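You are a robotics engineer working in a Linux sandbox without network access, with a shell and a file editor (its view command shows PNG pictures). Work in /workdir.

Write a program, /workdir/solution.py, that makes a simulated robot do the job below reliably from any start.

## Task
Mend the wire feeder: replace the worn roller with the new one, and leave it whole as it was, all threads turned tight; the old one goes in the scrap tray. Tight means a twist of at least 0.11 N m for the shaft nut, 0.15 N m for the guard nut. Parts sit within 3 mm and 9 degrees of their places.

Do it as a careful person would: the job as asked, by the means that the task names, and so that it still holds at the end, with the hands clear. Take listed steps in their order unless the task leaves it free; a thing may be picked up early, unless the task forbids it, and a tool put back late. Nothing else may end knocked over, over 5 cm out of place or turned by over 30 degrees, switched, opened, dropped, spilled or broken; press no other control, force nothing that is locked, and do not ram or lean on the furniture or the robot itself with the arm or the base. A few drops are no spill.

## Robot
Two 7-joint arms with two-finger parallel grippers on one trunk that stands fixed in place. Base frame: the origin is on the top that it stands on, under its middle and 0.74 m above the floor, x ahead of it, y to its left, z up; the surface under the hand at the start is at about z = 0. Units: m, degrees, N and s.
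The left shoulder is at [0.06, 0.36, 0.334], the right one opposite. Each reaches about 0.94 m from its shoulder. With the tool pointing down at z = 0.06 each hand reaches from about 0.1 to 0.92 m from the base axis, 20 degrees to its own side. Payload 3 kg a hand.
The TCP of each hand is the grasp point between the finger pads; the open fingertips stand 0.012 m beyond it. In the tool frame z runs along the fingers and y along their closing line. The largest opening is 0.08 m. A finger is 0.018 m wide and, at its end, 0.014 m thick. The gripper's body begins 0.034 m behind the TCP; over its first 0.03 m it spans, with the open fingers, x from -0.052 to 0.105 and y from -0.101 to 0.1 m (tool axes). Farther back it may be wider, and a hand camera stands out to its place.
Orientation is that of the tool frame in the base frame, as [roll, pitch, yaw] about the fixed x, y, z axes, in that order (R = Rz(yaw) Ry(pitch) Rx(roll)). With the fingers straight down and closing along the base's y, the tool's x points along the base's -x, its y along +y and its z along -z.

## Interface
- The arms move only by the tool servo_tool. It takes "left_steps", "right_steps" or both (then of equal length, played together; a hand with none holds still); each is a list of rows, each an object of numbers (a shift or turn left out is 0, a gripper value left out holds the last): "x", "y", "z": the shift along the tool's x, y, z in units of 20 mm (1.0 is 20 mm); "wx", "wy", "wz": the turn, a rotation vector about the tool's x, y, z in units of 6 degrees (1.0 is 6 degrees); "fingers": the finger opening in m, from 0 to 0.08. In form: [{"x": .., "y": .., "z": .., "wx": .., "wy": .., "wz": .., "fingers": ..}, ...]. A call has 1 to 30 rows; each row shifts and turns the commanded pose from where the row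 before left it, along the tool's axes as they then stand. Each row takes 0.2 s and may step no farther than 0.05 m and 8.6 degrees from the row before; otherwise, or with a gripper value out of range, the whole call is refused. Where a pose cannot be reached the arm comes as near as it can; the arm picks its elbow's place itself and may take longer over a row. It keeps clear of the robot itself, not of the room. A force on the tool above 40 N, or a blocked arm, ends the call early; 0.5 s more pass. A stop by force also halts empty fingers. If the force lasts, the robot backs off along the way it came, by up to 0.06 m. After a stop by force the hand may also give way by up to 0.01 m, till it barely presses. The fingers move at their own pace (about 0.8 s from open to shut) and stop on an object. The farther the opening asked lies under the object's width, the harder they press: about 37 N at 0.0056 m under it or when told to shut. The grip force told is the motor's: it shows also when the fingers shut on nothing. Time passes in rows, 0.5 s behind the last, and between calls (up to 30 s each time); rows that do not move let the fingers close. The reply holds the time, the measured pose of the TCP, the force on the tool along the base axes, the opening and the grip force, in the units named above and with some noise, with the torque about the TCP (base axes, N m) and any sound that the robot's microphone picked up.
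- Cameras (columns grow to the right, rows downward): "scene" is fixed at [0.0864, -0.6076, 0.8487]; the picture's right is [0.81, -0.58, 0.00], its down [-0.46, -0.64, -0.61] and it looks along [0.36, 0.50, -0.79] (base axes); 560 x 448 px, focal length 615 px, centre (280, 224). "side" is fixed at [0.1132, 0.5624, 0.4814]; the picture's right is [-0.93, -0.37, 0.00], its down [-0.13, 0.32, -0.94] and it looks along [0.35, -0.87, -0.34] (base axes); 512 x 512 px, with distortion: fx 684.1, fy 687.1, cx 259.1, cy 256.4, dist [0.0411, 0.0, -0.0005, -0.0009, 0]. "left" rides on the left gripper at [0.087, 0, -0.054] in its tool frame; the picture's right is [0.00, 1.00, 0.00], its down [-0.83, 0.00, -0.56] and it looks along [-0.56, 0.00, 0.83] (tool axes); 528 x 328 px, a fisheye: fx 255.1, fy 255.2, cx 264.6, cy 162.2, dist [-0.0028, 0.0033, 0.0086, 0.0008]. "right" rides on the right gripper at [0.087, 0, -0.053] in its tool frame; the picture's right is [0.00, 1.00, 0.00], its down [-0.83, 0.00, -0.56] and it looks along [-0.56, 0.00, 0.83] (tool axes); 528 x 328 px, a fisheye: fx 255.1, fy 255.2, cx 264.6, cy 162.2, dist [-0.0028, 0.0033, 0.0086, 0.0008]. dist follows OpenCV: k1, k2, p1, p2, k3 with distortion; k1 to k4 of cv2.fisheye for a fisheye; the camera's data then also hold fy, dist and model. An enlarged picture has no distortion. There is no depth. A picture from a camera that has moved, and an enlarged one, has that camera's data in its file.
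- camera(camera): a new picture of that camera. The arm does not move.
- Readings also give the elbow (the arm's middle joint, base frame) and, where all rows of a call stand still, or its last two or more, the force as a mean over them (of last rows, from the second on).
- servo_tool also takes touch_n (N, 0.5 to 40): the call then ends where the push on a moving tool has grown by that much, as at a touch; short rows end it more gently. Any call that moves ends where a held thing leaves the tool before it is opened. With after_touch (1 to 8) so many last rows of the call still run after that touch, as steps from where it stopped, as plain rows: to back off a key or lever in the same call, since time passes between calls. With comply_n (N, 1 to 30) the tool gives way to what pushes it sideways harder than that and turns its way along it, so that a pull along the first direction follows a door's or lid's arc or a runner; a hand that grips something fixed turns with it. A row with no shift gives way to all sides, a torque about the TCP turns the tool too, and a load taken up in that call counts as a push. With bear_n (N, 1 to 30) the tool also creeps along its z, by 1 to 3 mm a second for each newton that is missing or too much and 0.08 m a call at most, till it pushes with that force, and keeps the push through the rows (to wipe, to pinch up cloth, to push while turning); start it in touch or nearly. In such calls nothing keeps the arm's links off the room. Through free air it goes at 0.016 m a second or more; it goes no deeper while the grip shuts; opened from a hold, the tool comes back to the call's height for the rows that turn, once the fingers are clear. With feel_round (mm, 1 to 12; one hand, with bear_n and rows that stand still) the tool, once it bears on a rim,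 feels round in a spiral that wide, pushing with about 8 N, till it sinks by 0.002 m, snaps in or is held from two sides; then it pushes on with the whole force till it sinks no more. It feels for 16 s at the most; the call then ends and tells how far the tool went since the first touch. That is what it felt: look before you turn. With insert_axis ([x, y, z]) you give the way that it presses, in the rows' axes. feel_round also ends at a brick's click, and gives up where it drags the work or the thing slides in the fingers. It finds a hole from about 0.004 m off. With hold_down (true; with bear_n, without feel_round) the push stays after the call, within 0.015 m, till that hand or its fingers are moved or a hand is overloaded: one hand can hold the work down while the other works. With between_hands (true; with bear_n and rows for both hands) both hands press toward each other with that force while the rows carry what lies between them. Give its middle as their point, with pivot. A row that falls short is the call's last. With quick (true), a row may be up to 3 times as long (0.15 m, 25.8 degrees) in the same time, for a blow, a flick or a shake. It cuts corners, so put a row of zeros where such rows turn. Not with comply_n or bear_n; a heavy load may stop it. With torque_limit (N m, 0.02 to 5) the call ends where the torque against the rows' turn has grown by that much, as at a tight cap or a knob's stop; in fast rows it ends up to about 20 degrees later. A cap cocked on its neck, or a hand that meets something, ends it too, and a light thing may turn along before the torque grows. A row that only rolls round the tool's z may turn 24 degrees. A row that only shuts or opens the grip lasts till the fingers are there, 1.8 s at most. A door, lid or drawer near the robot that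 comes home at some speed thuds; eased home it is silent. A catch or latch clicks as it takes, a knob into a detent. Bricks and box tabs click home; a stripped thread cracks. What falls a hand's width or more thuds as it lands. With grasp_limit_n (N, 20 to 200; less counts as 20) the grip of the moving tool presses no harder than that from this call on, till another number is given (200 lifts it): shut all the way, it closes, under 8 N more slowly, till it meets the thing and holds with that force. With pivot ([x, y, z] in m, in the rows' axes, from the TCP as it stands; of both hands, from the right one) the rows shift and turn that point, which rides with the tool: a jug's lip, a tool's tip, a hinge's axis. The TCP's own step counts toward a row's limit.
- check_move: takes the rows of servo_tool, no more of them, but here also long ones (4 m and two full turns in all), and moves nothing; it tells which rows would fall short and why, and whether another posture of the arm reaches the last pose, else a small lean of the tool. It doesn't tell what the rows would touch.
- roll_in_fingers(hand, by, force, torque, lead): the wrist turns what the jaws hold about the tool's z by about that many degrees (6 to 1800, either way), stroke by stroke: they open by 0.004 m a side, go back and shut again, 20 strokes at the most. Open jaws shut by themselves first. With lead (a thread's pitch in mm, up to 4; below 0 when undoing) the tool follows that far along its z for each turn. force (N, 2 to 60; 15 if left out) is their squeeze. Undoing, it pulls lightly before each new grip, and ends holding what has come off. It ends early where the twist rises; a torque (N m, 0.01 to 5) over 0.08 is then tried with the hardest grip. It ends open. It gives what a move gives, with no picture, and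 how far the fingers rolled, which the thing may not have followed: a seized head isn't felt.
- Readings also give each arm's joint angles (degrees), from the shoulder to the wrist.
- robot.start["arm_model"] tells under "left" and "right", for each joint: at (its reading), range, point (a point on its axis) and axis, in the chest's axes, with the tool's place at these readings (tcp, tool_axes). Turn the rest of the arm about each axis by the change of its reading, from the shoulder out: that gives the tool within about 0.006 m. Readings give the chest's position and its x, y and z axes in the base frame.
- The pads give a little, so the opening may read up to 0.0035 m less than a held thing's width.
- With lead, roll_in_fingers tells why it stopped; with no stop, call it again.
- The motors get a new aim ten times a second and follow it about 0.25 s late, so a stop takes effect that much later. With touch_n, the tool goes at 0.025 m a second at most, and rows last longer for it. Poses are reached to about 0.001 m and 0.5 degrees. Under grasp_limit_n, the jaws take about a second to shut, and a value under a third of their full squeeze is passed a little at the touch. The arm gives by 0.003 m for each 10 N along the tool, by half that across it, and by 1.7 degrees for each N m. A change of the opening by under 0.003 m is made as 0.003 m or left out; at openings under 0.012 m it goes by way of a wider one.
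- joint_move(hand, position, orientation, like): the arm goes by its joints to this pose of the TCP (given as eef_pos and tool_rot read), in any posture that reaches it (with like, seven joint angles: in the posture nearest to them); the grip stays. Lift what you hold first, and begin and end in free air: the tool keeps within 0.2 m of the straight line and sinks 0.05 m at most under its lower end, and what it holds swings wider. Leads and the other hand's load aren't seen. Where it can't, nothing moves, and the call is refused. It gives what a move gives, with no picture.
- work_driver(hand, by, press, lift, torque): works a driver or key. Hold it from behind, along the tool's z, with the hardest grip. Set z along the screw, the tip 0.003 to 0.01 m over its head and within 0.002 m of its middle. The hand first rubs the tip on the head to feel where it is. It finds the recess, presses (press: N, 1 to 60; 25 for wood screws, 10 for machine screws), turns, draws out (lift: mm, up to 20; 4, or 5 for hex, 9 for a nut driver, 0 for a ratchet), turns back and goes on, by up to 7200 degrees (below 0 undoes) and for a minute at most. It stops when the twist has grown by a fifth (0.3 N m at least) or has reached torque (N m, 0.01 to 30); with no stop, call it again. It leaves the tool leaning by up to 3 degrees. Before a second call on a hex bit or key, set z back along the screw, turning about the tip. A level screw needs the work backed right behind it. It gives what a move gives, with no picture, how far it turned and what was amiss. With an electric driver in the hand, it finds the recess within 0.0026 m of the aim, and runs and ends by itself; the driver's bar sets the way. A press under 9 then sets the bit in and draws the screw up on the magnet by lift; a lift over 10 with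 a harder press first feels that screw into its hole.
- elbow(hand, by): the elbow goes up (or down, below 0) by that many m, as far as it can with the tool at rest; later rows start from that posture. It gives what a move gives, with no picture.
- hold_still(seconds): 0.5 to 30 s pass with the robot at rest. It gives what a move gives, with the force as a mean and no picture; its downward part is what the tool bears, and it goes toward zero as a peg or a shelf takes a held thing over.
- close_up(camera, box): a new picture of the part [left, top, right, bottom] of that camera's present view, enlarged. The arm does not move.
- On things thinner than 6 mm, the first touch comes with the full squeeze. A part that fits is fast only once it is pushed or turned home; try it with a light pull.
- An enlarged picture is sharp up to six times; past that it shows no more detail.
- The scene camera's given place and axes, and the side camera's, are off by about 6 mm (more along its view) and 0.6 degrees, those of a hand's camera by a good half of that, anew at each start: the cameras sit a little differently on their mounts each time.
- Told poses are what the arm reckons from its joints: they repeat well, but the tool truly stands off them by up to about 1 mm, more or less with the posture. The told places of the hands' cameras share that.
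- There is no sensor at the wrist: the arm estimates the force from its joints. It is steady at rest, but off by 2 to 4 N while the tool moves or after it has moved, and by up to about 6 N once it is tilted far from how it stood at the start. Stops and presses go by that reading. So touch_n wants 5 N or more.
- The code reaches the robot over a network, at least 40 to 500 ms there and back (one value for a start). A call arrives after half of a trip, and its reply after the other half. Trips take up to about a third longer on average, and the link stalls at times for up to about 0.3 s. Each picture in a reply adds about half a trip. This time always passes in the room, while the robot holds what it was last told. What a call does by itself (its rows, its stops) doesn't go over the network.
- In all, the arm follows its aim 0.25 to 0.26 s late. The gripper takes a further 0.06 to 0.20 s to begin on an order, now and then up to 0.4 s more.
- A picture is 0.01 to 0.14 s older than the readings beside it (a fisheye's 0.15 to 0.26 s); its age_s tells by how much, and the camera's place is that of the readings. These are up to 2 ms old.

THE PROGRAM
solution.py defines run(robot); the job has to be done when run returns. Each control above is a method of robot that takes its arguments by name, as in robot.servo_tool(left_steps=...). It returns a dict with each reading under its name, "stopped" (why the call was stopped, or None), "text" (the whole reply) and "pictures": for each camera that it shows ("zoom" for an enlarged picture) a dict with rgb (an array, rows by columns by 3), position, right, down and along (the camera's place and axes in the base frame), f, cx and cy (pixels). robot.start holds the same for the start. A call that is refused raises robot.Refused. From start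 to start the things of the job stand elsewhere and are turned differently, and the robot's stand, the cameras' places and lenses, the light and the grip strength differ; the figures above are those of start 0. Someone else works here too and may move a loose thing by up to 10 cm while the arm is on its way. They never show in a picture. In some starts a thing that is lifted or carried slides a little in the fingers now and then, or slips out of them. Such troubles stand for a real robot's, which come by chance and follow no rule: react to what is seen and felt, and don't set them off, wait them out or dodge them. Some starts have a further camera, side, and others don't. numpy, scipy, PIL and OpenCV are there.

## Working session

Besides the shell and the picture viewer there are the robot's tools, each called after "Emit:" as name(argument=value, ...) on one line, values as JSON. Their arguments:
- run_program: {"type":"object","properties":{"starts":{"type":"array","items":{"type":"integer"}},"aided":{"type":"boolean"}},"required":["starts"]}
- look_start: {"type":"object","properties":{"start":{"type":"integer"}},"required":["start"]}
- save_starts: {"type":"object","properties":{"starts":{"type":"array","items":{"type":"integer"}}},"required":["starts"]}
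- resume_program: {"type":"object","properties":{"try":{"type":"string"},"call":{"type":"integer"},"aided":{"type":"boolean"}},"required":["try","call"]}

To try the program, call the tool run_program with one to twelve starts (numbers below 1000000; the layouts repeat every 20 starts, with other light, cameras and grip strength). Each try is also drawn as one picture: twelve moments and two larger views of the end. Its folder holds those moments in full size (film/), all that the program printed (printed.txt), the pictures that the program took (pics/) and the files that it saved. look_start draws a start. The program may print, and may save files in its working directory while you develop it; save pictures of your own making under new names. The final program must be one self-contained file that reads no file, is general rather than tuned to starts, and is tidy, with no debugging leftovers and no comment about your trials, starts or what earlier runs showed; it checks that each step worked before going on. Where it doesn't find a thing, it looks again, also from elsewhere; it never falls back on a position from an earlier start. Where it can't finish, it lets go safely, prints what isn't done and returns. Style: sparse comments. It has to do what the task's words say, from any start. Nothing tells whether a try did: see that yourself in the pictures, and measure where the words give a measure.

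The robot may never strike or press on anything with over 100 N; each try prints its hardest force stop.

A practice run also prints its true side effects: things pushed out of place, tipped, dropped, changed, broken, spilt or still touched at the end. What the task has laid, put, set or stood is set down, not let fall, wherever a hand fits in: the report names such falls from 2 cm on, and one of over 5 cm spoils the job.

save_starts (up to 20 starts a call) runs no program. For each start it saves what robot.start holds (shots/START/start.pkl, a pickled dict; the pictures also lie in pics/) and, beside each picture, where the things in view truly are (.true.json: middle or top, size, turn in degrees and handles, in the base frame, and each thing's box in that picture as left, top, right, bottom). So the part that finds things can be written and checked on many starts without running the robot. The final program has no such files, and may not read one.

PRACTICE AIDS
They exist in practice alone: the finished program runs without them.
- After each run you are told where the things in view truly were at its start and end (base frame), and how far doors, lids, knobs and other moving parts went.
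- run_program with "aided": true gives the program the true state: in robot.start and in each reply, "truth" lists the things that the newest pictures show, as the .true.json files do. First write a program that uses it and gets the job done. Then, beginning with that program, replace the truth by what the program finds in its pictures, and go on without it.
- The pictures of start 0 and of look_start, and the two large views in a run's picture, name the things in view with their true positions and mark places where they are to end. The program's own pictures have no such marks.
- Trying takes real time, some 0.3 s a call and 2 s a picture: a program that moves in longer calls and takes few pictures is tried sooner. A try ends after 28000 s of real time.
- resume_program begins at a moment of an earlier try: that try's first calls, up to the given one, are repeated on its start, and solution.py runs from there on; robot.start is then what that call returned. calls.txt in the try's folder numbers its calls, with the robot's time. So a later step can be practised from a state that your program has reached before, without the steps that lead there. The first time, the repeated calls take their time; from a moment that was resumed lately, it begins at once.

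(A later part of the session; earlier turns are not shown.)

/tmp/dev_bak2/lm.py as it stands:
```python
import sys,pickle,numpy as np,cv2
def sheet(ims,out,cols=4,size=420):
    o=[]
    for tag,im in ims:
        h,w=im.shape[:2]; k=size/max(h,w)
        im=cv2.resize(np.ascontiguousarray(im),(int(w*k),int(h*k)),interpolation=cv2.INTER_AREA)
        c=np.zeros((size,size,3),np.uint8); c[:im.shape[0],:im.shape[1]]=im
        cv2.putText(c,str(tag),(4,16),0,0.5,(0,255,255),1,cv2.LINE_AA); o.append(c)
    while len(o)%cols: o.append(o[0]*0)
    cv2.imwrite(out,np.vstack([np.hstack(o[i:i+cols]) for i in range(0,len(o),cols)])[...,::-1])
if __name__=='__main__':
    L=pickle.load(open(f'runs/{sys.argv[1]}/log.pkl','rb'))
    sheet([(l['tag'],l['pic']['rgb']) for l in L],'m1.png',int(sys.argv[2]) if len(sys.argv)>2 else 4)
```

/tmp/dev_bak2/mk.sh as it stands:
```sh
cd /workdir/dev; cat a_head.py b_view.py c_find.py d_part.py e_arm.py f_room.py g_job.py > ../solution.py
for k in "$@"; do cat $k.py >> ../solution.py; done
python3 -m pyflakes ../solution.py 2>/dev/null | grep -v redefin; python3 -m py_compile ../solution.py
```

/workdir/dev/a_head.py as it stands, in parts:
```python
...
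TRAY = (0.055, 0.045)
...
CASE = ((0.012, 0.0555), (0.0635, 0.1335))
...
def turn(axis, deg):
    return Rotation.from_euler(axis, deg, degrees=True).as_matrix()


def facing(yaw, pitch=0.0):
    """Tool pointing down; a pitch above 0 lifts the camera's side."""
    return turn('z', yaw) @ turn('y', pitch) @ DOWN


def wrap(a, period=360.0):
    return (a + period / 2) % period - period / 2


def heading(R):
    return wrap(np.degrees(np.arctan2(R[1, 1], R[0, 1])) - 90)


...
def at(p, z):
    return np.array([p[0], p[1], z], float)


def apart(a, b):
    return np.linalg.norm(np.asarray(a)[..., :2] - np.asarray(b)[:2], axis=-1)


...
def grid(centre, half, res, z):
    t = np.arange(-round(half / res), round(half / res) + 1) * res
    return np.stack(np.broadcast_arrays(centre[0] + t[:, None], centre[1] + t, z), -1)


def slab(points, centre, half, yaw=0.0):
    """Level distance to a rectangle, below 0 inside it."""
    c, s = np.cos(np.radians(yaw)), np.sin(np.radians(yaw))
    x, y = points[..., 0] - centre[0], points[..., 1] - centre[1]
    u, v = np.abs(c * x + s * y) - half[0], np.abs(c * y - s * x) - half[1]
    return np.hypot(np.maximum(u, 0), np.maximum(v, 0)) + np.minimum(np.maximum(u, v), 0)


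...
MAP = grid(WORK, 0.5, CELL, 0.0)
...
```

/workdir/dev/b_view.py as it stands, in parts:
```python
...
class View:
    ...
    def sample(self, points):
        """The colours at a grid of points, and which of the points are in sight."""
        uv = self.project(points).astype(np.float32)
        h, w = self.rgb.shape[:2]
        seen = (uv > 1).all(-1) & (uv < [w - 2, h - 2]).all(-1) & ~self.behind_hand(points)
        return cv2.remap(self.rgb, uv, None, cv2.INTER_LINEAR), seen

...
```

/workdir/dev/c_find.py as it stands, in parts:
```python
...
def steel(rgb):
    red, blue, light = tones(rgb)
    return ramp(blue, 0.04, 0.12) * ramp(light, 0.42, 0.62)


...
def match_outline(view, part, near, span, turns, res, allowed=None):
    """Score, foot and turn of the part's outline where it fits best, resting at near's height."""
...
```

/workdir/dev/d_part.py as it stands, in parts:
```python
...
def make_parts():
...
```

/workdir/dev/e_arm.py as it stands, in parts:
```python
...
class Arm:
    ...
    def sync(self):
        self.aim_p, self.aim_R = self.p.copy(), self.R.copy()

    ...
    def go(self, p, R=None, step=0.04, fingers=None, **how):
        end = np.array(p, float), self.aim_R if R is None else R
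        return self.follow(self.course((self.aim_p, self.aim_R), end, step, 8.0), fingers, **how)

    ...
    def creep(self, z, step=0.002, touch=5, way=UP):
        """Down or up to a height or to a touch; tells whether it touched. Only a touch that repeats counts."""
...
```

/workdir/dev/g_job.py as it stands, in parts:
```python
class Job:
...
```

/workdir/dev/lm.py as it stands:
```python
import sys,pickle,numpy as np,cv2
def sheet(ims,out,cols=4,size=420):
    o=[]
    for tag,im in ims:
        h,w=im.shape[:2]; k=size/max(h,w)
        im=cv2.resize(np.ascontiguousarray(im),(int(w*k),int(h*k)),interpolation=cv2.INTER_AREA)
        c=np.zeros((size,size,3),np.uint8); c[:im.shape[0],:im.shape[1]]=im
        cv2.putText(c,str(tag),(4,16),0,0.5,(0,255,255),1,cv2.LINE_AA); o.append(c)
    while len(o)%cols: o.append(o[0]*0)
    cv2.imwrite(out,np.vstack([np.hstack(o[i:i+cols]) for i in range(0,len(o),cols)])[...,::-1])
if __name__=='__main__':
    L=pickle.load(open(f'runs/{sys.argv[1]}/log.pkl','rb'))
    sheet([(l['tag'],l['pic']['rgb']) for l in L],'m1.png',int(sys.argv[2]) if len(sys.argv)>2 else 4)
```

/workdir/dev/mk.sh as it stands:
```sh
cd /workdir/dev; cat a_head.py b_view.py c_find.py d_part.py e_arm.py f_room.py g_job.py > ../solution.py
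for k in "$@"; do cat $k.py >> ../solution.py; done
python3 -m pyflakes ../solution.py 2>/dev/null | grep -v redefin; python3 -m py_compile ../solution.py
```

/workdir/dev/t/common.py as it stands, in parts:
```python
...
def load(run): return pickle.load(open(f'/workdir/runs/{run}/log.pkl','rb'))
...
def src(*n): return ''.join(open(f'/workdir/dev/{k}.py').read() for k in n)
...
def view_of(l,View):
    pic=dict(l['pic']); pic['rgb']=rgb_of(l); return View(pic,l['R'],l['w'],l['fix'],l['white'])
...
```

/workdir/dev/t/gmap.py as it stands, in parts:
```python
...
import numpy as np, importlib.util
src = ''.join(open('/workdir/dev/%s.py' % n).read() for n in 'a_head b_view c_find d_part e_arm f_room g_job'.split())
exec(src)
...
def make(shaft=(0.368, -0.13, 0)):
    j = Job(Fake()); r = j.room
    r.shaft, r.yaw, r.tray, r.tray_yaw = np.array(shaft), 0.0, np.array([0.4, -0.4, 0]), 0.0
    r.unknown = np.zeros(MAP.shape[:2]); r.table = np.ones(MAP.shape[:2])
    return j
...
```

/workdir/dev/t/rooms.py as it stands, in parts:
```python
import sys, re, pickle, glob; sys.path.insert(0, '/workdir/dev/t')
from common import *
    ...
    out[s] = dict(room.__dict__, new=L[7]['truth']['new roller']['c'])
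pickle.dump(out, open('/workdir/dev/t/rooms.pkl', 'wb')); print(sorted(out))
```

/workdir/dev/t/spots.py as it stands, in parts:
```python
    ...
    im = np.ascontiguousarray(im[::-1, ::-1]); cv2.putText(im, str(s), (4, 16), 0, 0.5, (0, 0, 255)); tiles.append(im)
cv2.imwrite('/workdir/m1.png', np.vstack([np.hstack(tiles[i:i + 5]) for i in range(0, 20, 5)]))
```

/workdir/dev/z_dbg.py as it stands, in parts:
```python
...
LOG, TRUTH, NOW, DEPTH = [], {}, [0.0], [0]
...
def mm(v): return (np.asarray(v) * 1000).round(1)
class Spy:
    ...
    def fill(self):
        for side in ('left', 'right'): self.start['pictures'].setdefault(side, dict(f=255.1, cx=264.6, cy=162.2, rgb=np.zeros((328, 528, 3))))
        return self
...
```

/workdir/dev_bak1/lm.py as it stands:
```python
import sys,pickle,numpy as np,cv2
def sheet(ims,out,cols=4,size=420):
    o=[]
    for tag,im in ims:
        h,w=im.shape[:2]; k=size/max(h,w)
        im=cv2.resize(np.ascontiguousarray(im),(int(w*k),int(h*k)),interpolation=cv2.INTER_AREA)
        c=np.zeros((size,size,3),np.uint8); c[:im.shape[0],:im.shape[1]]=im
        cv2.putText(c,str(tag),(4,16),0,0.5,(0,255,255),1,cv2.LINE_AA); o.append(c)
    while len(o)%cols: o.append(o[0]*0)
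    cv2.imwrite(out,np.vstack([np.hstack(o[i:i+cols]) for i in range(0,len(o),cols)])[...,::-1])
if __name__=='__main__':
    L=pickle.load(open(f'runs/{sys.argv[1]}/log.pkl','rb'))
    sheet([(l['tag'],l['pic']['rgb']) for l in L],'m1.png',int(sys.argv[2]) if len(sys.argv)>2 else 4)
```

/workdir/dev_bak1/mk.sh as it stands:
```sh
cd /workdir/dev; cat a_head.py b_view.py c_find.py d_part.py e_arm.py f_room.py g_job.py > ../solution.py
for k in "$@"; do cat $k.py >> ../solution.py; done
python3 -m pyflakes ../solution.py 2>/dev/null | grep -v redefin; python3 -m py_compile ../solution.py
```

```bash
cd /workdir; cat > /tmp/t1.py <<'E'
import sys, pickle; sys.path.insert(0, '/workdir/dev/t')
from gmap import *
import cv2
R = pickle.load(open('/workdir/dev/t/rooms.pkl', 'rb'))
tiles=[]
for s in sorted(R):
    r=R[s]; t=r['table']>0
    col=t[(MAP[:,0,0]>0.25)&(MAP[:,0,0]<0.6)]
    ys=MAP[0,:,1]
    print(s, 'shaft',r['shaft'].round(3)[:2],'edge y %.3f'%np.median([ys[c].min() for c in col if c.any()]), 'tray', r['tray'].round(2)[:2], 'new', np.round(r['new'],2)[:2])
    im=cv2.applyColorMap(np.uint8(np.clip(np.sqrt(r['unknown']/0.28),0,1)*255),cv2.COLORMAP_VIRIDIS); im[t]=(200,200,200)
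    im[slab(MAP,r['tray'],TRAY,r['tray_yaw'])<0]=(0,160,0); im[slab(MAP,r['shaft'][:2]+CASE[0],CASE[1])<0]=(0,200,230); im[apart(MAP,r['new'])<.019]=(90,90,90)
    for b in ((.06,-.36),(.06,.36)): im[apart(MAP,b)<.1]=(255,255,255)
    im=np.ascontiguousarray(im[::-1,::-1]); cv2.putText(im,str(s),(4,16),0,.5,(0,0,255)); tiles.append(im)
cv2.imwrite('/workdir/m1.png', np.vstack([np.hstack(tiles[i:i + 5]) for i in range(0, 20, 5)]))
E
python3 /tmp/t1.py
```

```text
0 shaft [ 0.367 -0.129] edge y -0.438 tray [ 0.38 -0.34] new [ 0.29 -0.25]
1 shaft [ 0.318 -0.23 ] edge y -0.546 tray [ 0.28 -0.42] new [ 0.21 -0.2 ]
2 shaft [ 0.368 -0.23 ] edge y -0.542 tray [ 0.25 -0.44] new [ 0.26 -0.2 ]
3 shaft [ 0.368 -0.13 ] edge y -0.442 tray [ 0.24 -0.21] new [ 0.38 -0.28]
4 shaft [ 0.368 -0.13 ] edge y -0.446 tray [ 0.43 -0.35] new [ 0.47 -0.2 ]
5 shaft [ 0.368 -0.131] edge y -0.650 tray [ 0.41 -0.33] new [ 0.2  -0.19]
6 shaft [ 0.368 -0.13 ] edge y -0.442 tray [ 0.36 -0.32] new [ 0.18 -0.14]
7 shaft [ 0.368 -0.129] edge y -0.650 tray [ 0.41 -0.33] new [ 0.28 -0.35]
8 shaft [ 0.368 -0.129] edge y -0.650 tray [ 0.43 -0.34] new [ 0.26 -0.17]
9 shaft [ 0.368 -0.18 ] edge y -0.650 tray [ 0.48 -0.38] new [ 0.3  -0.37]
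10 shaft [ 0.368 -0.13 ] edge y -0.446 tray [ 0.26 -0.31] new [ 0.38 -0.3 ]
11 shaft [ 0.319 -0.18 ] edge y -0.494 tray [ 0.28 -0.36] new [ 0.21 -0.24]
12 shaft [ 0.318 -0.13 ] edge y -0.438 tray [ 0.35 -0.34] new [ 0.44 -0.1 ]
13 shaft [ 0.368 -0.13 ] edge y -0.450 tray [ 0.41 -0.3 ] new [ 0.3  -0.34]
14 shaft [ 0.368 -0.13 ] edge y -0.442 tray [ 0.33 -0.32] new [ 0.27 -0.19]
15 shaft [ 0.368 -0.13 ] edge y -0.446 tray [ 0.32 -0.28] new [ 0.2  -0.25]
16 shaft [ 0.368 -0.13 ] edge y -0.442 tray [ 0.42 -0.31] new [ 0.46 -0.16]
17 shaft [ 0.367 -0.13 ] edge y -0.446 tray [ 0.43 -0.31] new [ 0.25 -0.22]
18 shaft [ 0.368 -0.13 ] edge y -0.442 tray [ 0.25 -0.23] new [ 0.27 -0.38]
19 shaft [ 0.368 -0.13 ] edge y -0.442 tray [ 0.38 -0.35] new [ 0.28 -0.36]
```

View /workdir/m1.png

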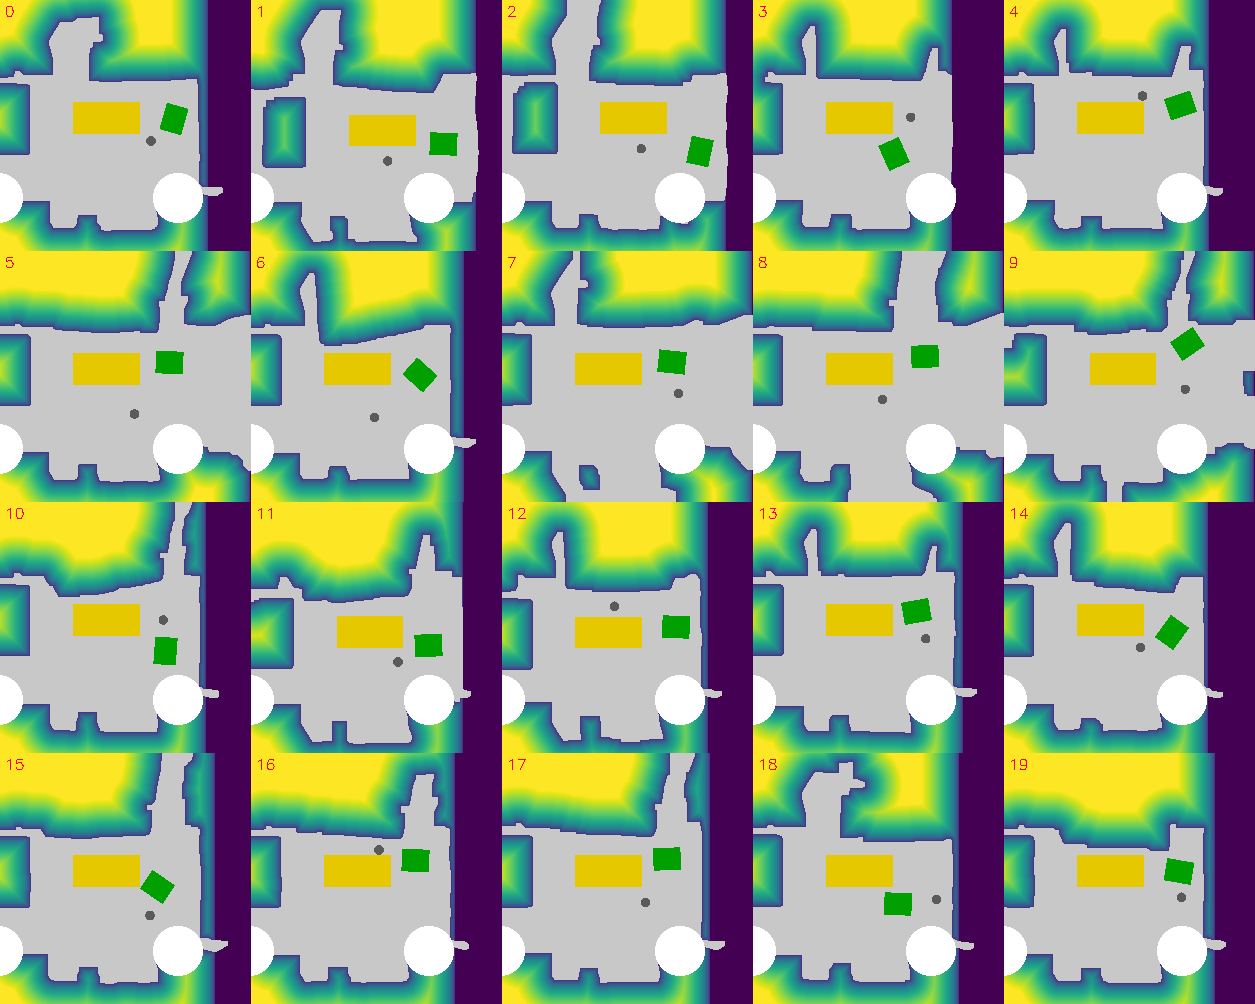

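View /workdir/runs/043_start275/film.png

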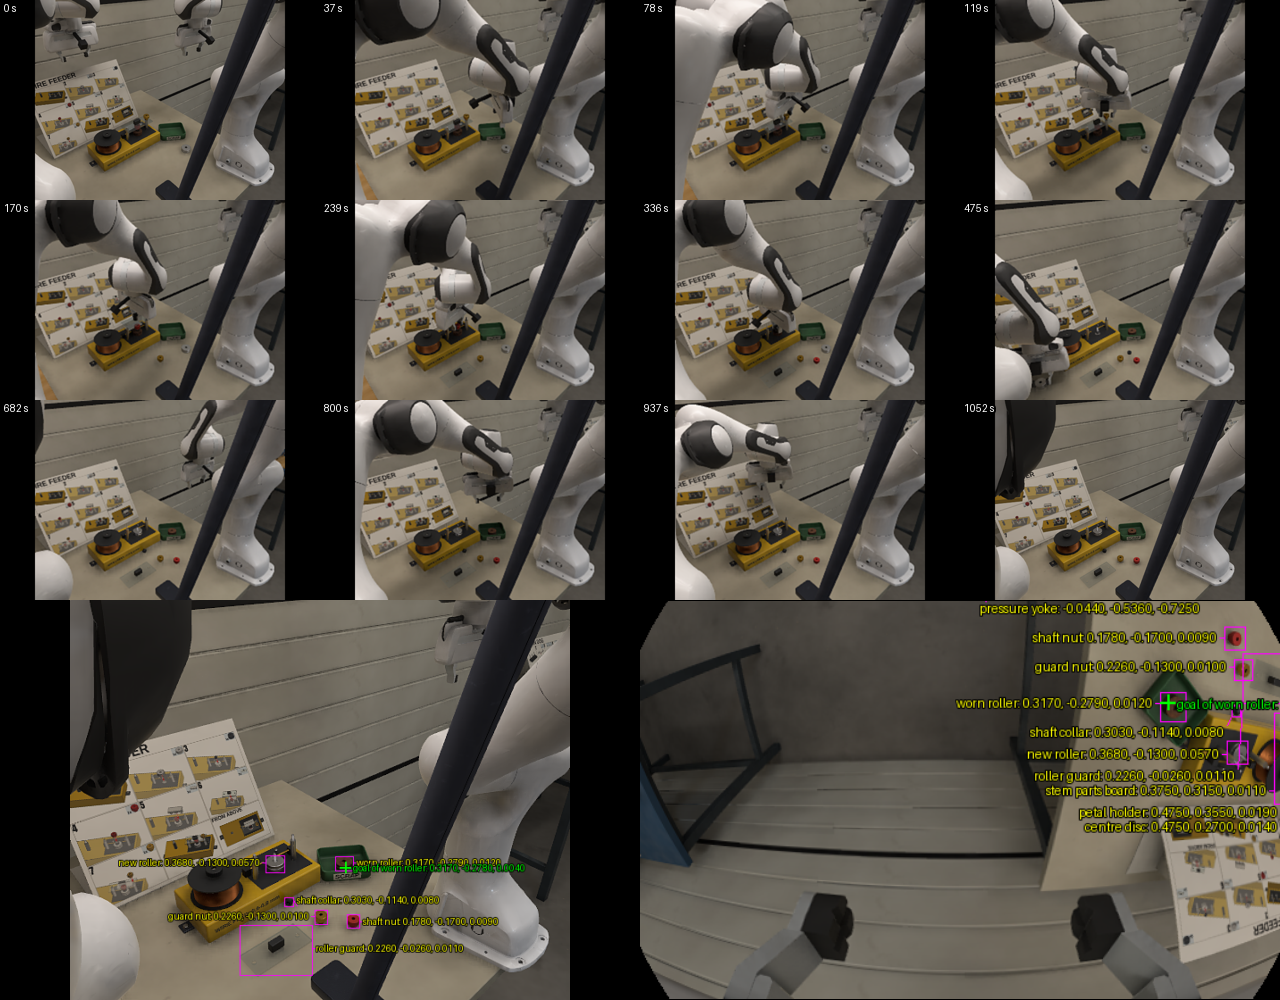

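```bash
cd /workdir; grep -h "set_down . yoke" runs/*/log.txt | sed 's/  */ /g; s/\[ /[/g; s/ \]/]/g' | sed 's/| tcp.*| est/| est/' | cut -c1-190 | tail -30; echo; grep -l "slide_on L yoke" runs/*/log.txt | wc -l; for f in $(grep -l "slide_on L yoke" runs/*/log.txt); do echo -n "$(basename $(dirname $f)): "; awk '/> slide_on L yoke/{t=$1; on=1} on&&/ slide_on ->/{printf "%s(%.0fs) ", $4, $1-t; on=0}' $f; echo; done; cat dev/x_yoke.py
```

```text
 739.1 set_down R yoke ([258.1 85.4 35.5] y90/p0 0.0800) -> True | est [258.4 84. -0.4] -91 t2 loose true [259 85 15] y0.0 t0
1040.6 set_down R yoke ([266.1 94.6 35.1] y90/p-0 0.0800) -> True | est [268. 94.5 -1.8] -91 t5 loose true [268 93 15] y0.0 t0
1080.5 set_down L yoke ([206.3 6. 21.9] y-180/p-28 0.0800) -> True | est [190.7 6.5 32.] 179 t176 loose true [192 5 15] y89.0 t180
1119.2 set_down L yoke ([210.1 -34.4 21.4] y90/p48 0.0800) -> False | est [190.7 6.5 32.] 179 t176 held true [210 -37 44] y0.0 t106
1170.5 set_down L yoke ([234.4 -185.9 21.4] y-180/p48 0.0800) -> True | est [208.1 -185.1 0.8] 180 t60 loose true [222 -186 10] y90.0 t58
 879.3 set_down R yoke ([362. 86. 34.4] y90/p0 0.0800) -> True | est [363.5 87.8 -0.6] -90 t4 loose true [363 86 15] y0.0 t0
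 982.0 set_down R yoke ([298. 150.3 35.6] y90/p-0 0.0800) -> True | est [300.3 148.8 -0.5] -90 t1 loose true [300 150 15] y0.0 t0

1
042_start261: False(0s) False(0s) False(0s) True(34s) 
def run(robot):
    global SPY, JOB
    SPY = Spy(robot).fill(); JOB = Job(SPY); A = JOB.right
    A.grip(0.08)
    for dx, z in ((0.027, 0.080), (0.034, 0.080), (0.020, 0.080), (0.031, 0.076), (0.027, 0.076), (0.034, 0.076)):
        A.go([0.318 + dx, -0.13, z + 0.015], facing(0)); A.lower(z, 0.003, 10); A.grip(); out = []
        for k in range(12):
            A.go(A.aim_p + UP * 0.002, touch_n=30); SPY.camera(camera='right') if k % 4 == 3 else 0
            t = TRUTH['pressure yoke']; out.append('%.0f/%.0f/%d,%d' % (A.p[2] * 1e3, A.force[2], t['c'][2] * 1e3, t['tilt']))
            if A.width < 0.06: break
        P(dx, z, A.width, out)
        if A.width > 0.06: A.lower(z - 0.003, 0.002, 8); P('down', mm(A.p))
        A.grip(0.08); A.go(at(A.p, 0.11))
    for pitch in (40,):
        R = facing(0, pitch)
```

```bash
cd /workdir; for f in runs/0[2-4]*/log.txt; do awk -v r=$(basename $(dirname $f)) '/INJECT/{inj=$1} /close_on .* -> True/{t=$1} /SLIP/{ if ($1-inj>4) print r, $1-t, $0 }' $f; done | sed 's/  */ /g' | cut -c1-110; grep -c "slide_on R yoke" runs/0[2-4]*/log.txt | awk -F: '{s+=$2} END{print s, "right-hand yoke fits"}'
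```

```text
025_start4 2.1 179.4 SLIP yoke [ 394.9 -129.8 69. ]
025_start5 2 174.2 SLIP yoke [ 394.3 -129.9 69.4]
026_start1 1.8 175.5 SLIP yoke [ 345.4 -229.6 69.6]
026_start12 1.7 164.9 SLIP yoke [ 345. -129.9 69.3]
026_start12 1.6 216.3 SLIP yoke [ 344.8 -130.2 69.3]
026_start12 1.7 267.9 SLIP yoke [ 345.4 -130.3 68.6]
026_start12 1.7 315.3 SLIP yoke [ 345.1 -130.9 69.3]
026_start12 1.9 367.1 SLIP yoke [ 344.7 -130.3 69.2]
026_start12 1.7 418.8 SLIP yoke [ 345.2 -130. 69.1]
026_start15 1.8 179.2 SLIP yoke [ 395.4 -129.4 68.9]
026_start15 1.7 228.2 SLIP yoke [ 394.8 -129.3 69.3]
026_start15 1.9 278.1 SLIP yoke [ 395.3 -129.9 69.2]
026_start15 2 328.4 SLIP yoke [ 394.6 -129.6 69.1]
026_start15 1.7 377.8 SLIP yoke [ 395.3 -130.3 68.9]
026_start2 2.1 201.1 SLIP yoke [ 395.3 -230.3 69.2]
026_start2 1.9 266.3 SLIP yoke [ 395.9 -229.1 69.9]
026_start4 1.9 175.9 SLIP yoke [ 395.7 -129.7 68.3]
026_start9 2 180.5 SLIP yoke [ 395. -179.9 69.5]
026_start9 1.9 234.7 SLIP yoke [ 394.9 -180.3 69.4]
026_start9 2.2 287.6 SLIP yoke [ 395.4 -179.9 68.8]
026_start9 1.9 340.6 SLIP yoke [ 395.1 -180.4 69.2]
026_start9 2.2 394.0 SLIP yoke [ 395.1 -179.7 69.1]
033_start120 7.2 136.3 SLIP guard nut [ 367.1 -177.6 150.5]
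033_start122 4.6 353.2 SLIP yoke [ 396.5 -231.1 69.8]
033_start122 4.8 464.1 SLIP yoke [ 396.3 -231.1 71.8]
033_start122 16.8 1037.1 SLIP guard nut [ 259. -121.8 27.3]
033_start122 2.7 1310.8 SLIP guard nut [ 256.4 -122.8 150.7]
033_start123 19.3 483.4 SLIP shaft nut [369.4 133.7 39.7]
033_start123 3.3 838.5 SLIP guard nut [ 283.5 -105.9 150.1]
033_start123 1.5 878.5 SLIP new roller [ 185.1 -113.6 91.8]
033_start123 1.5 937.8 SLIP new roller [ 183.1 -114.8 92.7]
033_start126 30.2 257.4 SLIP yoke [ 396. -131.1 143.9]
033_start127 1.8 826.3 SLIP new roller [ 258.1 -201.5 96.8]
033_start127 8.7 943.5 SLIP collar [370.2 133.2 39.9]
033_start130 3.1 370.7 SLIP yoke [ 397. -129.9 63.9]
040_start244 6.6 155.2 SLIP guard nut [ 356.4 -174. 118.5]
040_start246 6.5 136.6 SLIP guard nut [ 330.1 -161.2 108.2]
040_start249 3.4 420.5 SLIP new roller [ 343.6 -247.3 114.6]
040_start251 2.1 609.3 SLIP new roller [ 254.4 -183. 60.1]
042_start254 2.2 445.4 SLIP new roller [ 283.9 -138.6 59.6]
042_start257 10.4 416.7 SLIP collar [347.5 87.9 60.3]
042_start258 14.3 392.9 SLIP shaft nut [258. 36.8 20.2]
042_start259 9.2 392.7 SLIP worn roller [ 328.5 -234.5 66.2]
043_start271 6.5 628.4 SLIP new roller [ 240. -151.9 60.3]
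043_start271 121.5 980.4 SLIP yoke [ 344.1 -180.6 71.1]
043_start275 145.1 681.9 SLIP yoke [ 382.9 -500.9 126.7]
78 right-hand yoke fits
```

```bash
cd /workdir; n=$(grep -n "INJECT guard" runs/043_start269/log.txt | tail -1 | cut -d: -f1); sed -n "$n,\$p" runs/043_start269/log.txt | grep -v "^ *File\|^    [a-z]\|\^^\|Traceback\|locate\|fit_pose\|swing_to\|> search\|> pick\|pick ->" | sed 's/  */ /g; s/\[ /[/g; s/ \]/]/g' | cut -c1-150 | head -60; echo; grep -h "choose L .* guard\|close_on L guard \|inspect L guard \|still_there L guard \|nudge" runs/043_start264/log.txt runs/043_start268/log.txt | grep -v "guard nut" | sed 's/  */ /g; s/\[ /[/g; s/ \]/]/g' | cut -c1-150
```

```text
 258.0 INJECT guard [326.9 -179.6 139.6]
 260.8 SLIP guard [326.9 -179.3 118.3]
 279.8 choose L [0] guard -> None
 279.8 > nudge L guard #140
 279.8 choose L [39] guard -> ([320.8 -99.5 79.7] y10/p0 0.0000 [3.1 -17.7 0.])
 310.6 creep 0.0797 -> False | tcp [320.6 -99.6 80.2] F [0.6 1.8 2.] w 0.0
 336.7 nudge -> True | tcp [338.9 -184.1 190.2] F [-1.1 -0.5 1.1] w 0.0794 | est [338.2 -178.6 68.7] 180 t50 loose true [331 -178 74] y-91.0 t54
 336.7 choose L [0] guard -> None
 336.7 > nudge L guard #163
 336.7 choose L [39] guard -> ([320.6 -99.3 79.8] y-170/p0 0.0000 [3.1 -17.7 0.])
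 363.3 creep 0.0798 -> False | tcp [320.9 -98.9 80.7] F [-1.9 3. 1.5] w 0.0
 388.9 nudge -> True | tcp [339.4 -184.1 190.2] F [-1. 0.1 -1.2] w 0.0798 | est [338.1 -178.1 68.8] 179 t51 loose true [331 -178 74] y-91.0 t54
 388.9 choose L [0] guard -> None
 388.9 > nudge L guard #182
 388.9 choose L [38] guard -> ([321.5 -105.1 79.8] y-80/p0 0.0000 [3.1 -17.7 0.])
 417.0 creep 0.0798 -> False | tcp [321.5 -105.4 80.4] F [-0.7 1.8 2.4] w 0.0
 493.8 nudge -> True | tcp [317.2 -182.9 169.9] F [0.3 0.4 -0.1] w 0.0798 | est [284.3 -170.6 0.] 179 t0 loose true [285 -171 11] y-91.0 t0
 493.8 choose L [52] guard -> None
 493.8 > nudge L guard #223
 493.8 choose L [17] guard -> ([299.2 -86.3 16.6] y-10/p-24 0.0000 [-9.2 -52.2 0.])
 528.9 creep 0.0166 -> True | tcp [299.2 -86. 52.1] F [-0.6 1. -0.4] w 0.0
 602.8 nudge -> True | tcp [316.3 -181.7 170.] F [-2.9 3.2 0.6] w 0.0798 | est [284. -170.6 0.] -1 t0 loose true [285 -171 11] y-91.0 t0
 602.8 choose L [52] guard -> None
 602.8 > nudge L guard #267
 602.8 choose L [17] guard -> ([269.8 -90.2 14.] y10/p0 0.0000 [3.1 -17.7 0.])
 629.3 creep 0.0140 -> False | tcp [269.5 -90.4 13.9] F [-1.3 2. 2.4] w 0.0
 657.0 nudge -> True | tcp [318.8 -190.8 169.9] F [-1.7 2.6 1.3] w 0.08 | est [285.8 -182.3 0.] 0 t0 loose true [287 -183 11] y-90.0 t0
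 657.0 choose L [52] guard -> None
 657.0 > nudge L guard #287
 657.0 choose L [14] guard -> ([271.7 -102.3 14.] y10/p0 0.0000 [3.1 -17.7 0.])
 685.0 creep 0.0140 -> False | tcp [271. -102.8 13.8] F [-1.3 -0.8 1.6] w 0.0
 712.6 nudge -> True | tcp [320.4 -202.7 169.9] F [-1.8 1.3 0.8] w 0.08 | est [286. -194.3 0.] -180 t0 loose true [287 -195 11] y-90.0 t0
 712.6 choose L [52] guard -> None
 712.6 > nudge L guard #307
 712.6 choose L [10] guard -> ([271.9 -114.3 14.] y10/p0 0.0000 [3.1 -17.7 0.])
 741.4 creep 0.0140 -> False | tcp [271.8 -114.7 13.6] F [-1.9 1.9 2.9] w 0.0
 820.3 nudge -> True | tcp [320.6 -218.6 169.9] F [-0.9 1.1 1.4] w 0.08 | est [286.5 -206.3 0.] -180 t0 loose true [287 -207 11] y-90.0 t0
 820.3 choose L [52] guard -> None
 820.3 > nudge L guard #349
 820.3 choose L [4] guard -> ([300.6 -286.3 14.] y-170/p0 0.0000 [-3.1 17.7 0.])
 841.3 creep 0.0140 -> False | tcp [300.5 -286.3 13.3] F [-0.8 0.8 1.] w 0.0
 917.5 nudge -> True | tcp [316.6 -205.9 169.2] F [-2.1 2.9 1.1] w 0.0798 | est [282.9 -194.2 0.] 2 t0 loose true [284 -195 11] y-88.0 t0
<run_path>.Stuck: the guard could not be picked up

 935.5 end [367.6 -179.1 0.] -0.06255665907647219

 161.2 close_on L guard -> True | tcp [368.5 -129.4 115.9] F [-0.9 1.2 -0.2] w 0.0133 | est [368.3 -129.5 95.] 0 t0 held true [368 -130 106] y-90.0 t0
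 164.6 choose L [2] guard 4 -> ([226. -25.9 20.9] y-90/p0 0.0253)
 689.7 choose L [52] guard -> ([225.2 -26.8 21.] y-90/p0 0.0273)
 695.2 inspect L guard [225.2 -26.8 0.] 0.0120 -> True | est [225.2 -26.2 0.] 1 t0 loose true [225 -27 11] y-90.0 t0
 698.7 still_there L guard -> False | tcp [225.3 -25.9 59.] F [-1.6 0.5 -1.3] w 0.027 | est [225.2 -26.2 0.] 1 t0 loose true [266 42 11] y-94.0 t0
 720.6 choose L [52] guard -> None
 720.6 > nudge L guard #423
 720.6 choose L [154] guard -> ([307.7 113.9 14.] y-30/p0 0.0000 [-26.5 -45.9 0.])
 773.4 nudge -> True | tcp [225.7 41. 169.7] F [-0.1 1.3 -0.5] w 0.08 | est [241.5 -1.1 0.] -2 t0 loose true [241 -1 11] y-93.0 t0
 773.4 choose L [52] guard -> None
 773.4 > nudge L guard #443
 773.4 choose L [212] guard -> ([283.3 71.3 14.] y-30/p0 0.0000 [-16.5 -28.6 0.])
 820.3 nudge -> True | tcp [201.2 -1.3 170.2] F [-0.5 1.7 -0.8] w 0.08 | est [227.8 -25.8 0.] 179 t0 loose true [227 -27 11] y-92.0 t0
 820.3 choose L [52] guard -> ([227.8 -27.1 20.9] y-91/p12 0.0273)
 834.3 inspect L guard [227.8 -25.8 0.] 0.0120 -> True | est [227.6 -26. 0.] 179 t0 loose true [227 -27 11] y-92.0 t0
 837.9 still_there L guard -> True | tcp [227.4 -27. 59.4] F [-0.8 0.2 0.4] w 0.0275 | est [227.6 -26. 0.] 179 t0 loose true [227 -27 11] y-92.0 t0
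 842.0 close_on L guard -> True | tcp [227.4 -27.3 21.5] F [-0.6 0.5 -0.8] w 0.0131 | est [227.6 -26. 0.] 179 t0 held true [227 -27 11] y-92.0 t0
 842.0 choose L [2] guard 4 -> ([226. -27.3 21.5] y-90/p12 0.0253)
 854.8 choose L [52] guard -> ([226. -26.5 21.] y-90/p0 0.0273)
 857.1 inspect L guard [226. -26.5 0.] 0.0120 -> True | est [226. -26.9 0.] -179 t0 loose true [226 -27 11] y-90.0 t0
 860.7 still_there L guard -> True | tcp [225.8 -27.1 59.1] F [-0.9 1. -0.3] w 0.0282 | est [226. -26.9 0.] -179 t0 loose true [226 -27 11] y-90.0 t0
 864.8 close_on L guard -> True | tcp [225.7 -27.1 21.3] F [0. 1.2 -0.7] w 0.0133 | est [226. -26.9 0.] -179 t0 held true [225 -27 11] y-90.0 t0
 182.7 close_on L guard -> True | tcp [368.1 -128.8 116.3] F [-1.2 0.5 -1.9] w 0.0132 | est [367.8 -129. 95.] 0 t0 held true [368 -130 106] y-90.0 t0
 186.6 choose L [2] guard 4 -> ([226.1 6.2 21.3] y-90/p-0 0.0253)
 741.0 choose L [52] guard -> ([225.6 5.7 21.] y-90/p0 0.0273)
 751.4 inspect L guard [225.6 5.7 0.] 0.0120 -> True | est [225.2 5.9 0.] 1 t0 loose true [226 5 11] y-90.0 t0
 755.4 still_there L guard -> True | tcp [225.6 6.4 58.9] F [0.4 0.1 -1.7] w 0.0271 | est [225.2 5.9 0.] 1 t0 loose true [226 5 11] y-90.0 t0
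 759.7 close_on L guard -> True | tcp [225.9 5.4 20.9] F [0.5 -0.1 -1.] w 0.0132 | est [225.2 5.9 0.] 1 t0 held true [226 5 11] y-90.0 t0
 783.2 choose L [52] guard -> None
 783.2 > nudge L guard #428
 783.2 choose L [63] guard -> ([276.9 -141.5 14.] y10/p0 0.0000 [-9.2 52.2 0.])
 839.7 nudge -> True | tcp [298.2 -85. 169.3] F [-1.7 -0.8 -1.5] w 0.0799 | est [255.4 -16. 0.] 10 t0 loose true [256 -17 11] y-80.0 t0
 839.7 choose L [52] guard -> None
 839.7 > nudge L guard #448
 839.7 choose L [105] guard -> ([268.9 -92.4 14.] y10/p0 0.0000 [-9.2 52.2 0.])
 896.1 nudge -> True | tcp [215.1 -15.9 170.3] F [-1.5 -0.3 -2.8] w 0.0799 | est [247.5 33.6 0.] -170 t0 loose true [247 33 11] y-80.0 t0
 896.1 choose L [52] guard -> ([247. 36. 20.5] y-80/p-24 0.0273)
 917.2 inspect L guard [247.5 33.6 0.] 0.0120 -> True | est [246.9 34.6 0.] -170 t0 loose true [247 33 11] y-80.0 t0
 921.3 still_there L guard -> True | tcp [246.7 37.5 58.] F [0.7 -1.1 -1.8] w 0.0274 | est [246.9 34.6 0.] -170 t0 loose true [247 33 11] y-80.0 t0
 925.8 close_on L guard -> True | tcp [246.2 37.2 19.6] F [0.4 0. -0.3] w 0.0132 | est [246.9 34.6 0.] -170 t0 held true [247 33 11] y-80.0 t0
 925.8 choose L [2] guard 4 -> None
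 925.8 choose L [2] guard 4 -> None
 925.8 choose L [2] guard 4 -> None
 925.8 choose L [2] guard 4 -> None
 925.8 choose L [2] guard 4 -> ([202. 0.7 19.6] y-90/p-24 0.0253)
 954.6 choose L [52] guard -> ([247.2 36.8 20.5] y-80/p-24 0.0273)
 975.1 inspect L guard [247.6 34.4 0.] 0.0120 -> True | est [247.4 34.8 0.] -170 t0 loose true [248 34 11] y-80.0 t0
 979.1 still_there L guard -> True | tcp [248.1 37.3 57.9] F [-0.2 0.2 -1.] w 0.0271 | est [247.4 34.8 0.] -170 t0 loose true [248 34 11] y-80.0 t0
 983.7 close_on L guard -> True | tcp [248.2 36.9 21.2] F [-0.8 1.1 0.4] w 0.0132 | est [247.4 34.8 0.] -170 t0 held true [249 34 11] y-79.0 t0
 983.7 choose L [2] guard 4 -> None
 983.7 choose L [2] guard 4 -> None
 983.7 choose L [2] guard 4 -> None
 983.7 choose L [2] guard 4 -> None
 983.7 choose L [2] guard 4 -> ([202. -0. 21.2] y-90/p-24 0.0253)
 998.5 choose L [52] guard -> ([202.4 -2.4 21.] y-90/p0 0.0273)
1001.6 inspect L guard [202.4 -2.4 0.] 0.0120 -> True | est [201.8 -2.8 0.] -179 t0 loose true [202 -4 11] y-90.0 t0
1005.7 still_there L guard -> True | tcp [202. -2.4 58.7] F [-2.3 -0.3 -2.4] w 0.0281 | est [201.8 -2.8 0.] -179 t0 loose true [202 -4 11] y-90.0 t0
1010.2 close_on L guard -> True | tcp [201.8 -2.6 20.9] F [-2. -0.3 -1.1] w 0.0132 | est [201.8 -2.8 0.] -179 t0 held true [202 -4 11] y-90.0 t0
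```

```bash
cd /workdir; cat > dev/x_t.py <<'E'
def run(robot):
    global SPY, JOB
    SPY = Spy(robot).fill(); JOB = Job(SPY); A = JOB.left
    SPY.camera(camera='left')
    name = min(('roller guard', 'shaft collar'), key=lambda n: abs(TRUTH[n]['c'][0] - 0.3) + 2 * TRUTH[n]['c'][2] if n in TRUTH else 9)
    for way, n in (((-1, 0, 0), 4), ((0, -1, 0), 4), ((-0.7, 0.7, 0), 6)):
        t = TRUTH[name]; c = t['c'].copy(); top = 2 * c[2]
        R = facing(0)
        A.go(at(A.p, 0.17)); A.go(at(c, 0.17), R, fingers=0.0)
        A.creep(top + 0.012 + 0.008, step=0.004, touch=8); A.creep(top + 0.004, step=0.001)
        z = A.p[2]
        A.go(A.aim_p + 0.04 * np.array(way), R, step=0.003, bear_n=n)
        F = A.force; e = A.p.copy(); A.sync()
        A.go(at(A.p, 0.17), step=0.02); SPY.camera(camera='left')
        print(name, 'from', mm(c), 'tilt', t['tilt'], 'touch z', mm(z), 'end', mm(e), F, '->', mm(TRUTH[name]['c']), TRUTH[name]['tilt'], TRUTH[name]['yaw'])
E
bash dev/mk.sh z_dbg x_t
```

```text
(no output)
```

Emit:
resume_program(try="043_start275", call=350, aided=true)

```text
start 275: the program ran to its end; ended at 728 s after 29 calls; force stops 0; side effects: wf yoke is still touched; picture: runs/044_start275/film.png
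truly, at the start (base frame, m): new roller middle [0.202, -0.248, 0.008], turned 86.0 degrees; shaft collar middle [0.368, -0.13, 0.069], turned -90.0 degrees; pressure yoke middle [0.395, -0.13, 0.06], turned -90.0 degrees; roller guard middle [0.368, -0.13, 0.106], turned -90.0 degrees; shaft nut middle [0.368, -0.13, 0.082], turned -90.0 degrees; guard nut middle [0.368, -0.178, 0.109], turned -90.0 degrees; worn roller middle [0.368, -0.13, 0.057], turned -90.0 degrees; scrap top [0.317, -0.278, 0.004], turned -123.0 degrees; feeder leaflet middle [0.605, -0.031, 0.133], turned -87.0 degrees; spool nut middle [0.38, 0.0, 0.098], turned -90.0 degrees; wire spool middle [0.38, 0.0, 0.068], turned -90.0 degrees; scrap tray middle [0.317, -0.278, 0.015], turned -123.0 degrees
truly, at the end (base frame, m): new roller middle [0.368, -0.13, 0.057], turned 0.0 degrees; shaft collar middle [0.242, -0.128, 0.008], turned 35.0 degrees; pressure yoke middle [0.3, -0.621, 0.353], turned -90.0 degrees; roller guard middle [0.226, -0.026, 0.011], turned -90.0 degrees; shaft nut middle [0.178, -0.17, 0.009], turned 0.0 degrees; guard nut middle [0.219, -0.128, 0.01], turned -94.0 degrees; worn roller middle [0.317, -0.279, 0.012], turned -162.0 degrees; scrap top [0.317, -0.278, 0.004], turned -123.0 degrees; spool nut middle [0.38, 0.0, 0.098], turned -90.0 degrees; wire spool middle [0.38, 0.0, 0.068], turned -90.0 degrees; scrap tray middle [0.317, -0.278, 0.015], turned -123.0 degrees; feeder leaflet middle [0.605, -0.031, 0.133], turned -87.0 degrees; stem sleeve middle [0.265, 0.26, 0.028], turned 90.0 degrees
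shaft collar from [ 303. -114.    8.] tilt 90 touch z 28.1 end [ 263.6 -113.5   28.1] [2.2 0.9 5.9] -> [ 268. -113.    8.] 90 35.0
shaft collar from [ 268. -113.    8.] tilt 90 touch z 28.2 end [ 267.8 -153.2   28.1] [-0.5  2.5  2.3] -> [ 268. -154.    8.] 90 35.0
shaft collar from [ 268. -154.    8.] tilt 90 touch z 28.3 end [ 240.3 -127.1   28.2] [ 2.  -0.7  6.8] -> [ 242. -128.    8.] 90 35.0
```

Emit:
resume_program(try="043_start269", call=222, aided=true)

```text
start 269: the program ran to its end; ended at 547 s after 23 calls; force stops 0; side effects: none; picture: runs/045_start269/film.png
truly, at the start (base frame, m): new roller middle [0.299, -0.373, 0.008], turned -8.0 degrees; shaft collar middle [0.368, -0.18, 0.069], turned -90.0 degrees; pressure yoke middle [0.395, -0.18, 0.06], turned -90.0 degrees; roller guard middle [0.368, -0.18, 0.106], turned -90.0 degrees; shaft nut middle [0.368, -0.18, 0.082], turned -90.0 degrees; guard nut middle [0.368, -0.228, 0.109], turned -90.0 degrees; worn roller middle [0.368, -0.18, 0.057], turned -90.0 degrees; scrap top [0.482, -0.386, 0.004], turned -58.0 degrees; feeder leaflet middle [0.611, -0.084, 0.133], turned -88.0 degrees; spool nut middle [0.38, -0.05, 0.098], turned -90.0 degrees; wire spool middle [0.38, -0.05, 0.068], turned -90.0 degrees; scrap tray middle [0.482, -0.386, 0.015], turned -58.0 degrees; centre disc middle [0.475, 0.22, 0.014], turned 90.0 degrees
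truly, at the end (base frame, m): new roller middle [0.299, -0.373, 0.008], turned -8.0 degrees; shaft collar middle [0.368, -0.18, 0.069], turned -90.0 degrees; pressure yoke middle [0.395, -0.18, 0.06], turned -90.0 degrees; roller guard middle [0.368, -0.18, 0.106], turned -90.0 degrees; shaft nut middle [0.368, -0.18, 0.082], turned -90.0 degrees; guard nut middle [0.368, -0.228, 0.114], turned -114.0 degrees; worn roller middle [0.368, -0.18, 0.057], turned -90.0 degrees; scrap top [0.482, -0.386, 0.004], turned -58.0 degrees; spool nut middle [0.38, -0.05, 0.098], turned -90.0 degrees; wire spool middle [0.38, -0.05, 0.068], turned -90.0 degrees; feeder leaflet middle [0.611, -0.084, 0.133], turned -88.0 degrees; scrap tray middle [0.482, -0.386, 0.015], turned -58.0 degrees; stem sleeve middle [0.265, 0.21, 0.028], turned 90.0 degrees; centre disc middle [0.475, 0.22, 0.014], turned 90.0 degrees; stem parts board middle [0.375, 0.265, 0.011], turned -90.0 degrees
shaft collar from [ 368. -180.   69.] tilt 0 touch z 142.8 end [ 327.8 -179.9  127.2] [-0.4  0.4  0.7] -> [ 368. -180.   69.] 0 -90.0
shaft collar from [ 368. -180.   69.] tilt 0 touch z 143.3 end [ 366.7 -221.5  135.1] [-3.2  1.7  2.2] -> [ 368. -180.   69.] 0 -90.0
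shaft collar from [ 368. -180.   69.] tilt 0 touch z 142.3 end [ 340.  -151.5  122.2] [-0.5 -1.6 -0.4] -> [ 368. -180.   69.] 0 -90.0
```

```bash
cd /workdir; cat dev/t/common.py; cat > /tmp/t2.py <<'E'
import sys, pickle, glob; sys.path.insert(0, '/workdir/dev/t')
from common import *
exec(src(*'a_head b_view c_find d_part e_arm f_room g_job'.split()))
yoke = make_parts()[2]; tiles=[]
for d in sorted(glob.glob('/workdir/runs/04[0-3]_start*')):
    try: L = load(d.split('/')[-1])
    except Exception as e: continue
    for l in L:
        t = l['truth'].get('pressure yoke')
        if t and l['args'] and abs(t['c'][2]-0.015)<0.002 and t.get('tilt',0)<3 and apart(l['args'][0], t['c'])<0.02 and l['t']-t['t']<1:
            v = view_of(l, View); p=at(t['c'],0); R0=turn('z', t['yaw']+90)
            turns=[turn('z',a)@R0 for a in range(-90,90,6)]
            s,q,R=match_outline(v,yoke,p+[.003,.002,0],0.012,turns,0.0006)
            s,q,R=match_outline(v,yoke,q,0.002,[turn('z',a)@R for a in range(-4,5)],0.0002)
            print(d[-12:], '%.2f'%s, ((q-p)*1e3).round(1), '%.1f'%wrap(heading(R)-heading(R0)))
            G=grid(p,0.06,0.0005,0.0155); rgb,_=v.sample(G)
            tiles.append(np.vstack([np.uint8(np.clip(rgb*130,0,255))[...,::-1], np.uint8(np.repeat(steel(rgb)[...,None],3,2)*255)]))
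cv2.imwrite('/workdir/m1.png', np.hstack(tiles[::max(1,len(tiles)//6)][:6]))
E
python3 /tmp/t2.py
```

```text
import sys,pickle,glob,numpy as np,cv2
sys.path.insert(0,'/workdir/dev')
from lm import sheet
np.set_printoptions(precision=4,suppress=True,linewidth=200)
def load(run): return pickle.load(open(f'/workdir/runs/{run}/log.pkl','rb'))
def truth(L):
    T={}
    for l in L:
        for t in l.get('truth') or []: T.setdefault(t['name'],t)
    return T
ST=[1,2,3,4,9,11,12,13,15,16,18,19]
def src(*n): return ''.join(open(f'/workdir/dev/{k}.py').read() for k in n)
def rgb_of(l): return cv2.imdecode(l['pic']['rgb'],1)
def view_of(l,View):
    pic=dict(l['pic']); pic['rgb']=rgb_of(l); return View(pic,l['R'],l['w'],l['fix'],l['white'])
def near(L,t): return min(L,key=lambda l:abs(l['t']-t))
040_start245 0.74 [-0.2 -1.4  0. ] 0.0
040_start245 0.86 [-2.4 -1.6  0. ] 0.0
040_start245 0.84 [-0.2 -1.2  0. ] 1.0
042_start253 0.76 [-0.4 -0.8  0. ] 0.0
042_start253 0.87 [-3.6 -0.6  0. ] -1.0
042_start253 0.84 [ 2.  -0.4  0. ] 0.0
042_start262 0.73 [-0.4 -1.4  0. ] -1.0
042_start262 0.56 [ 0.6 -0.6  0. ] 1.0
042_start262 0.86 [-2.8 -0.2  0. ] 0.0
043_start273 0.74 [ 0.4 -3.   0. ] 2.0
043_start273 0.78 [ 0.2 -1.8  0. ] 0.0
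043_start273 0.86 [-0.4 -1.   0. ] -1.0
```

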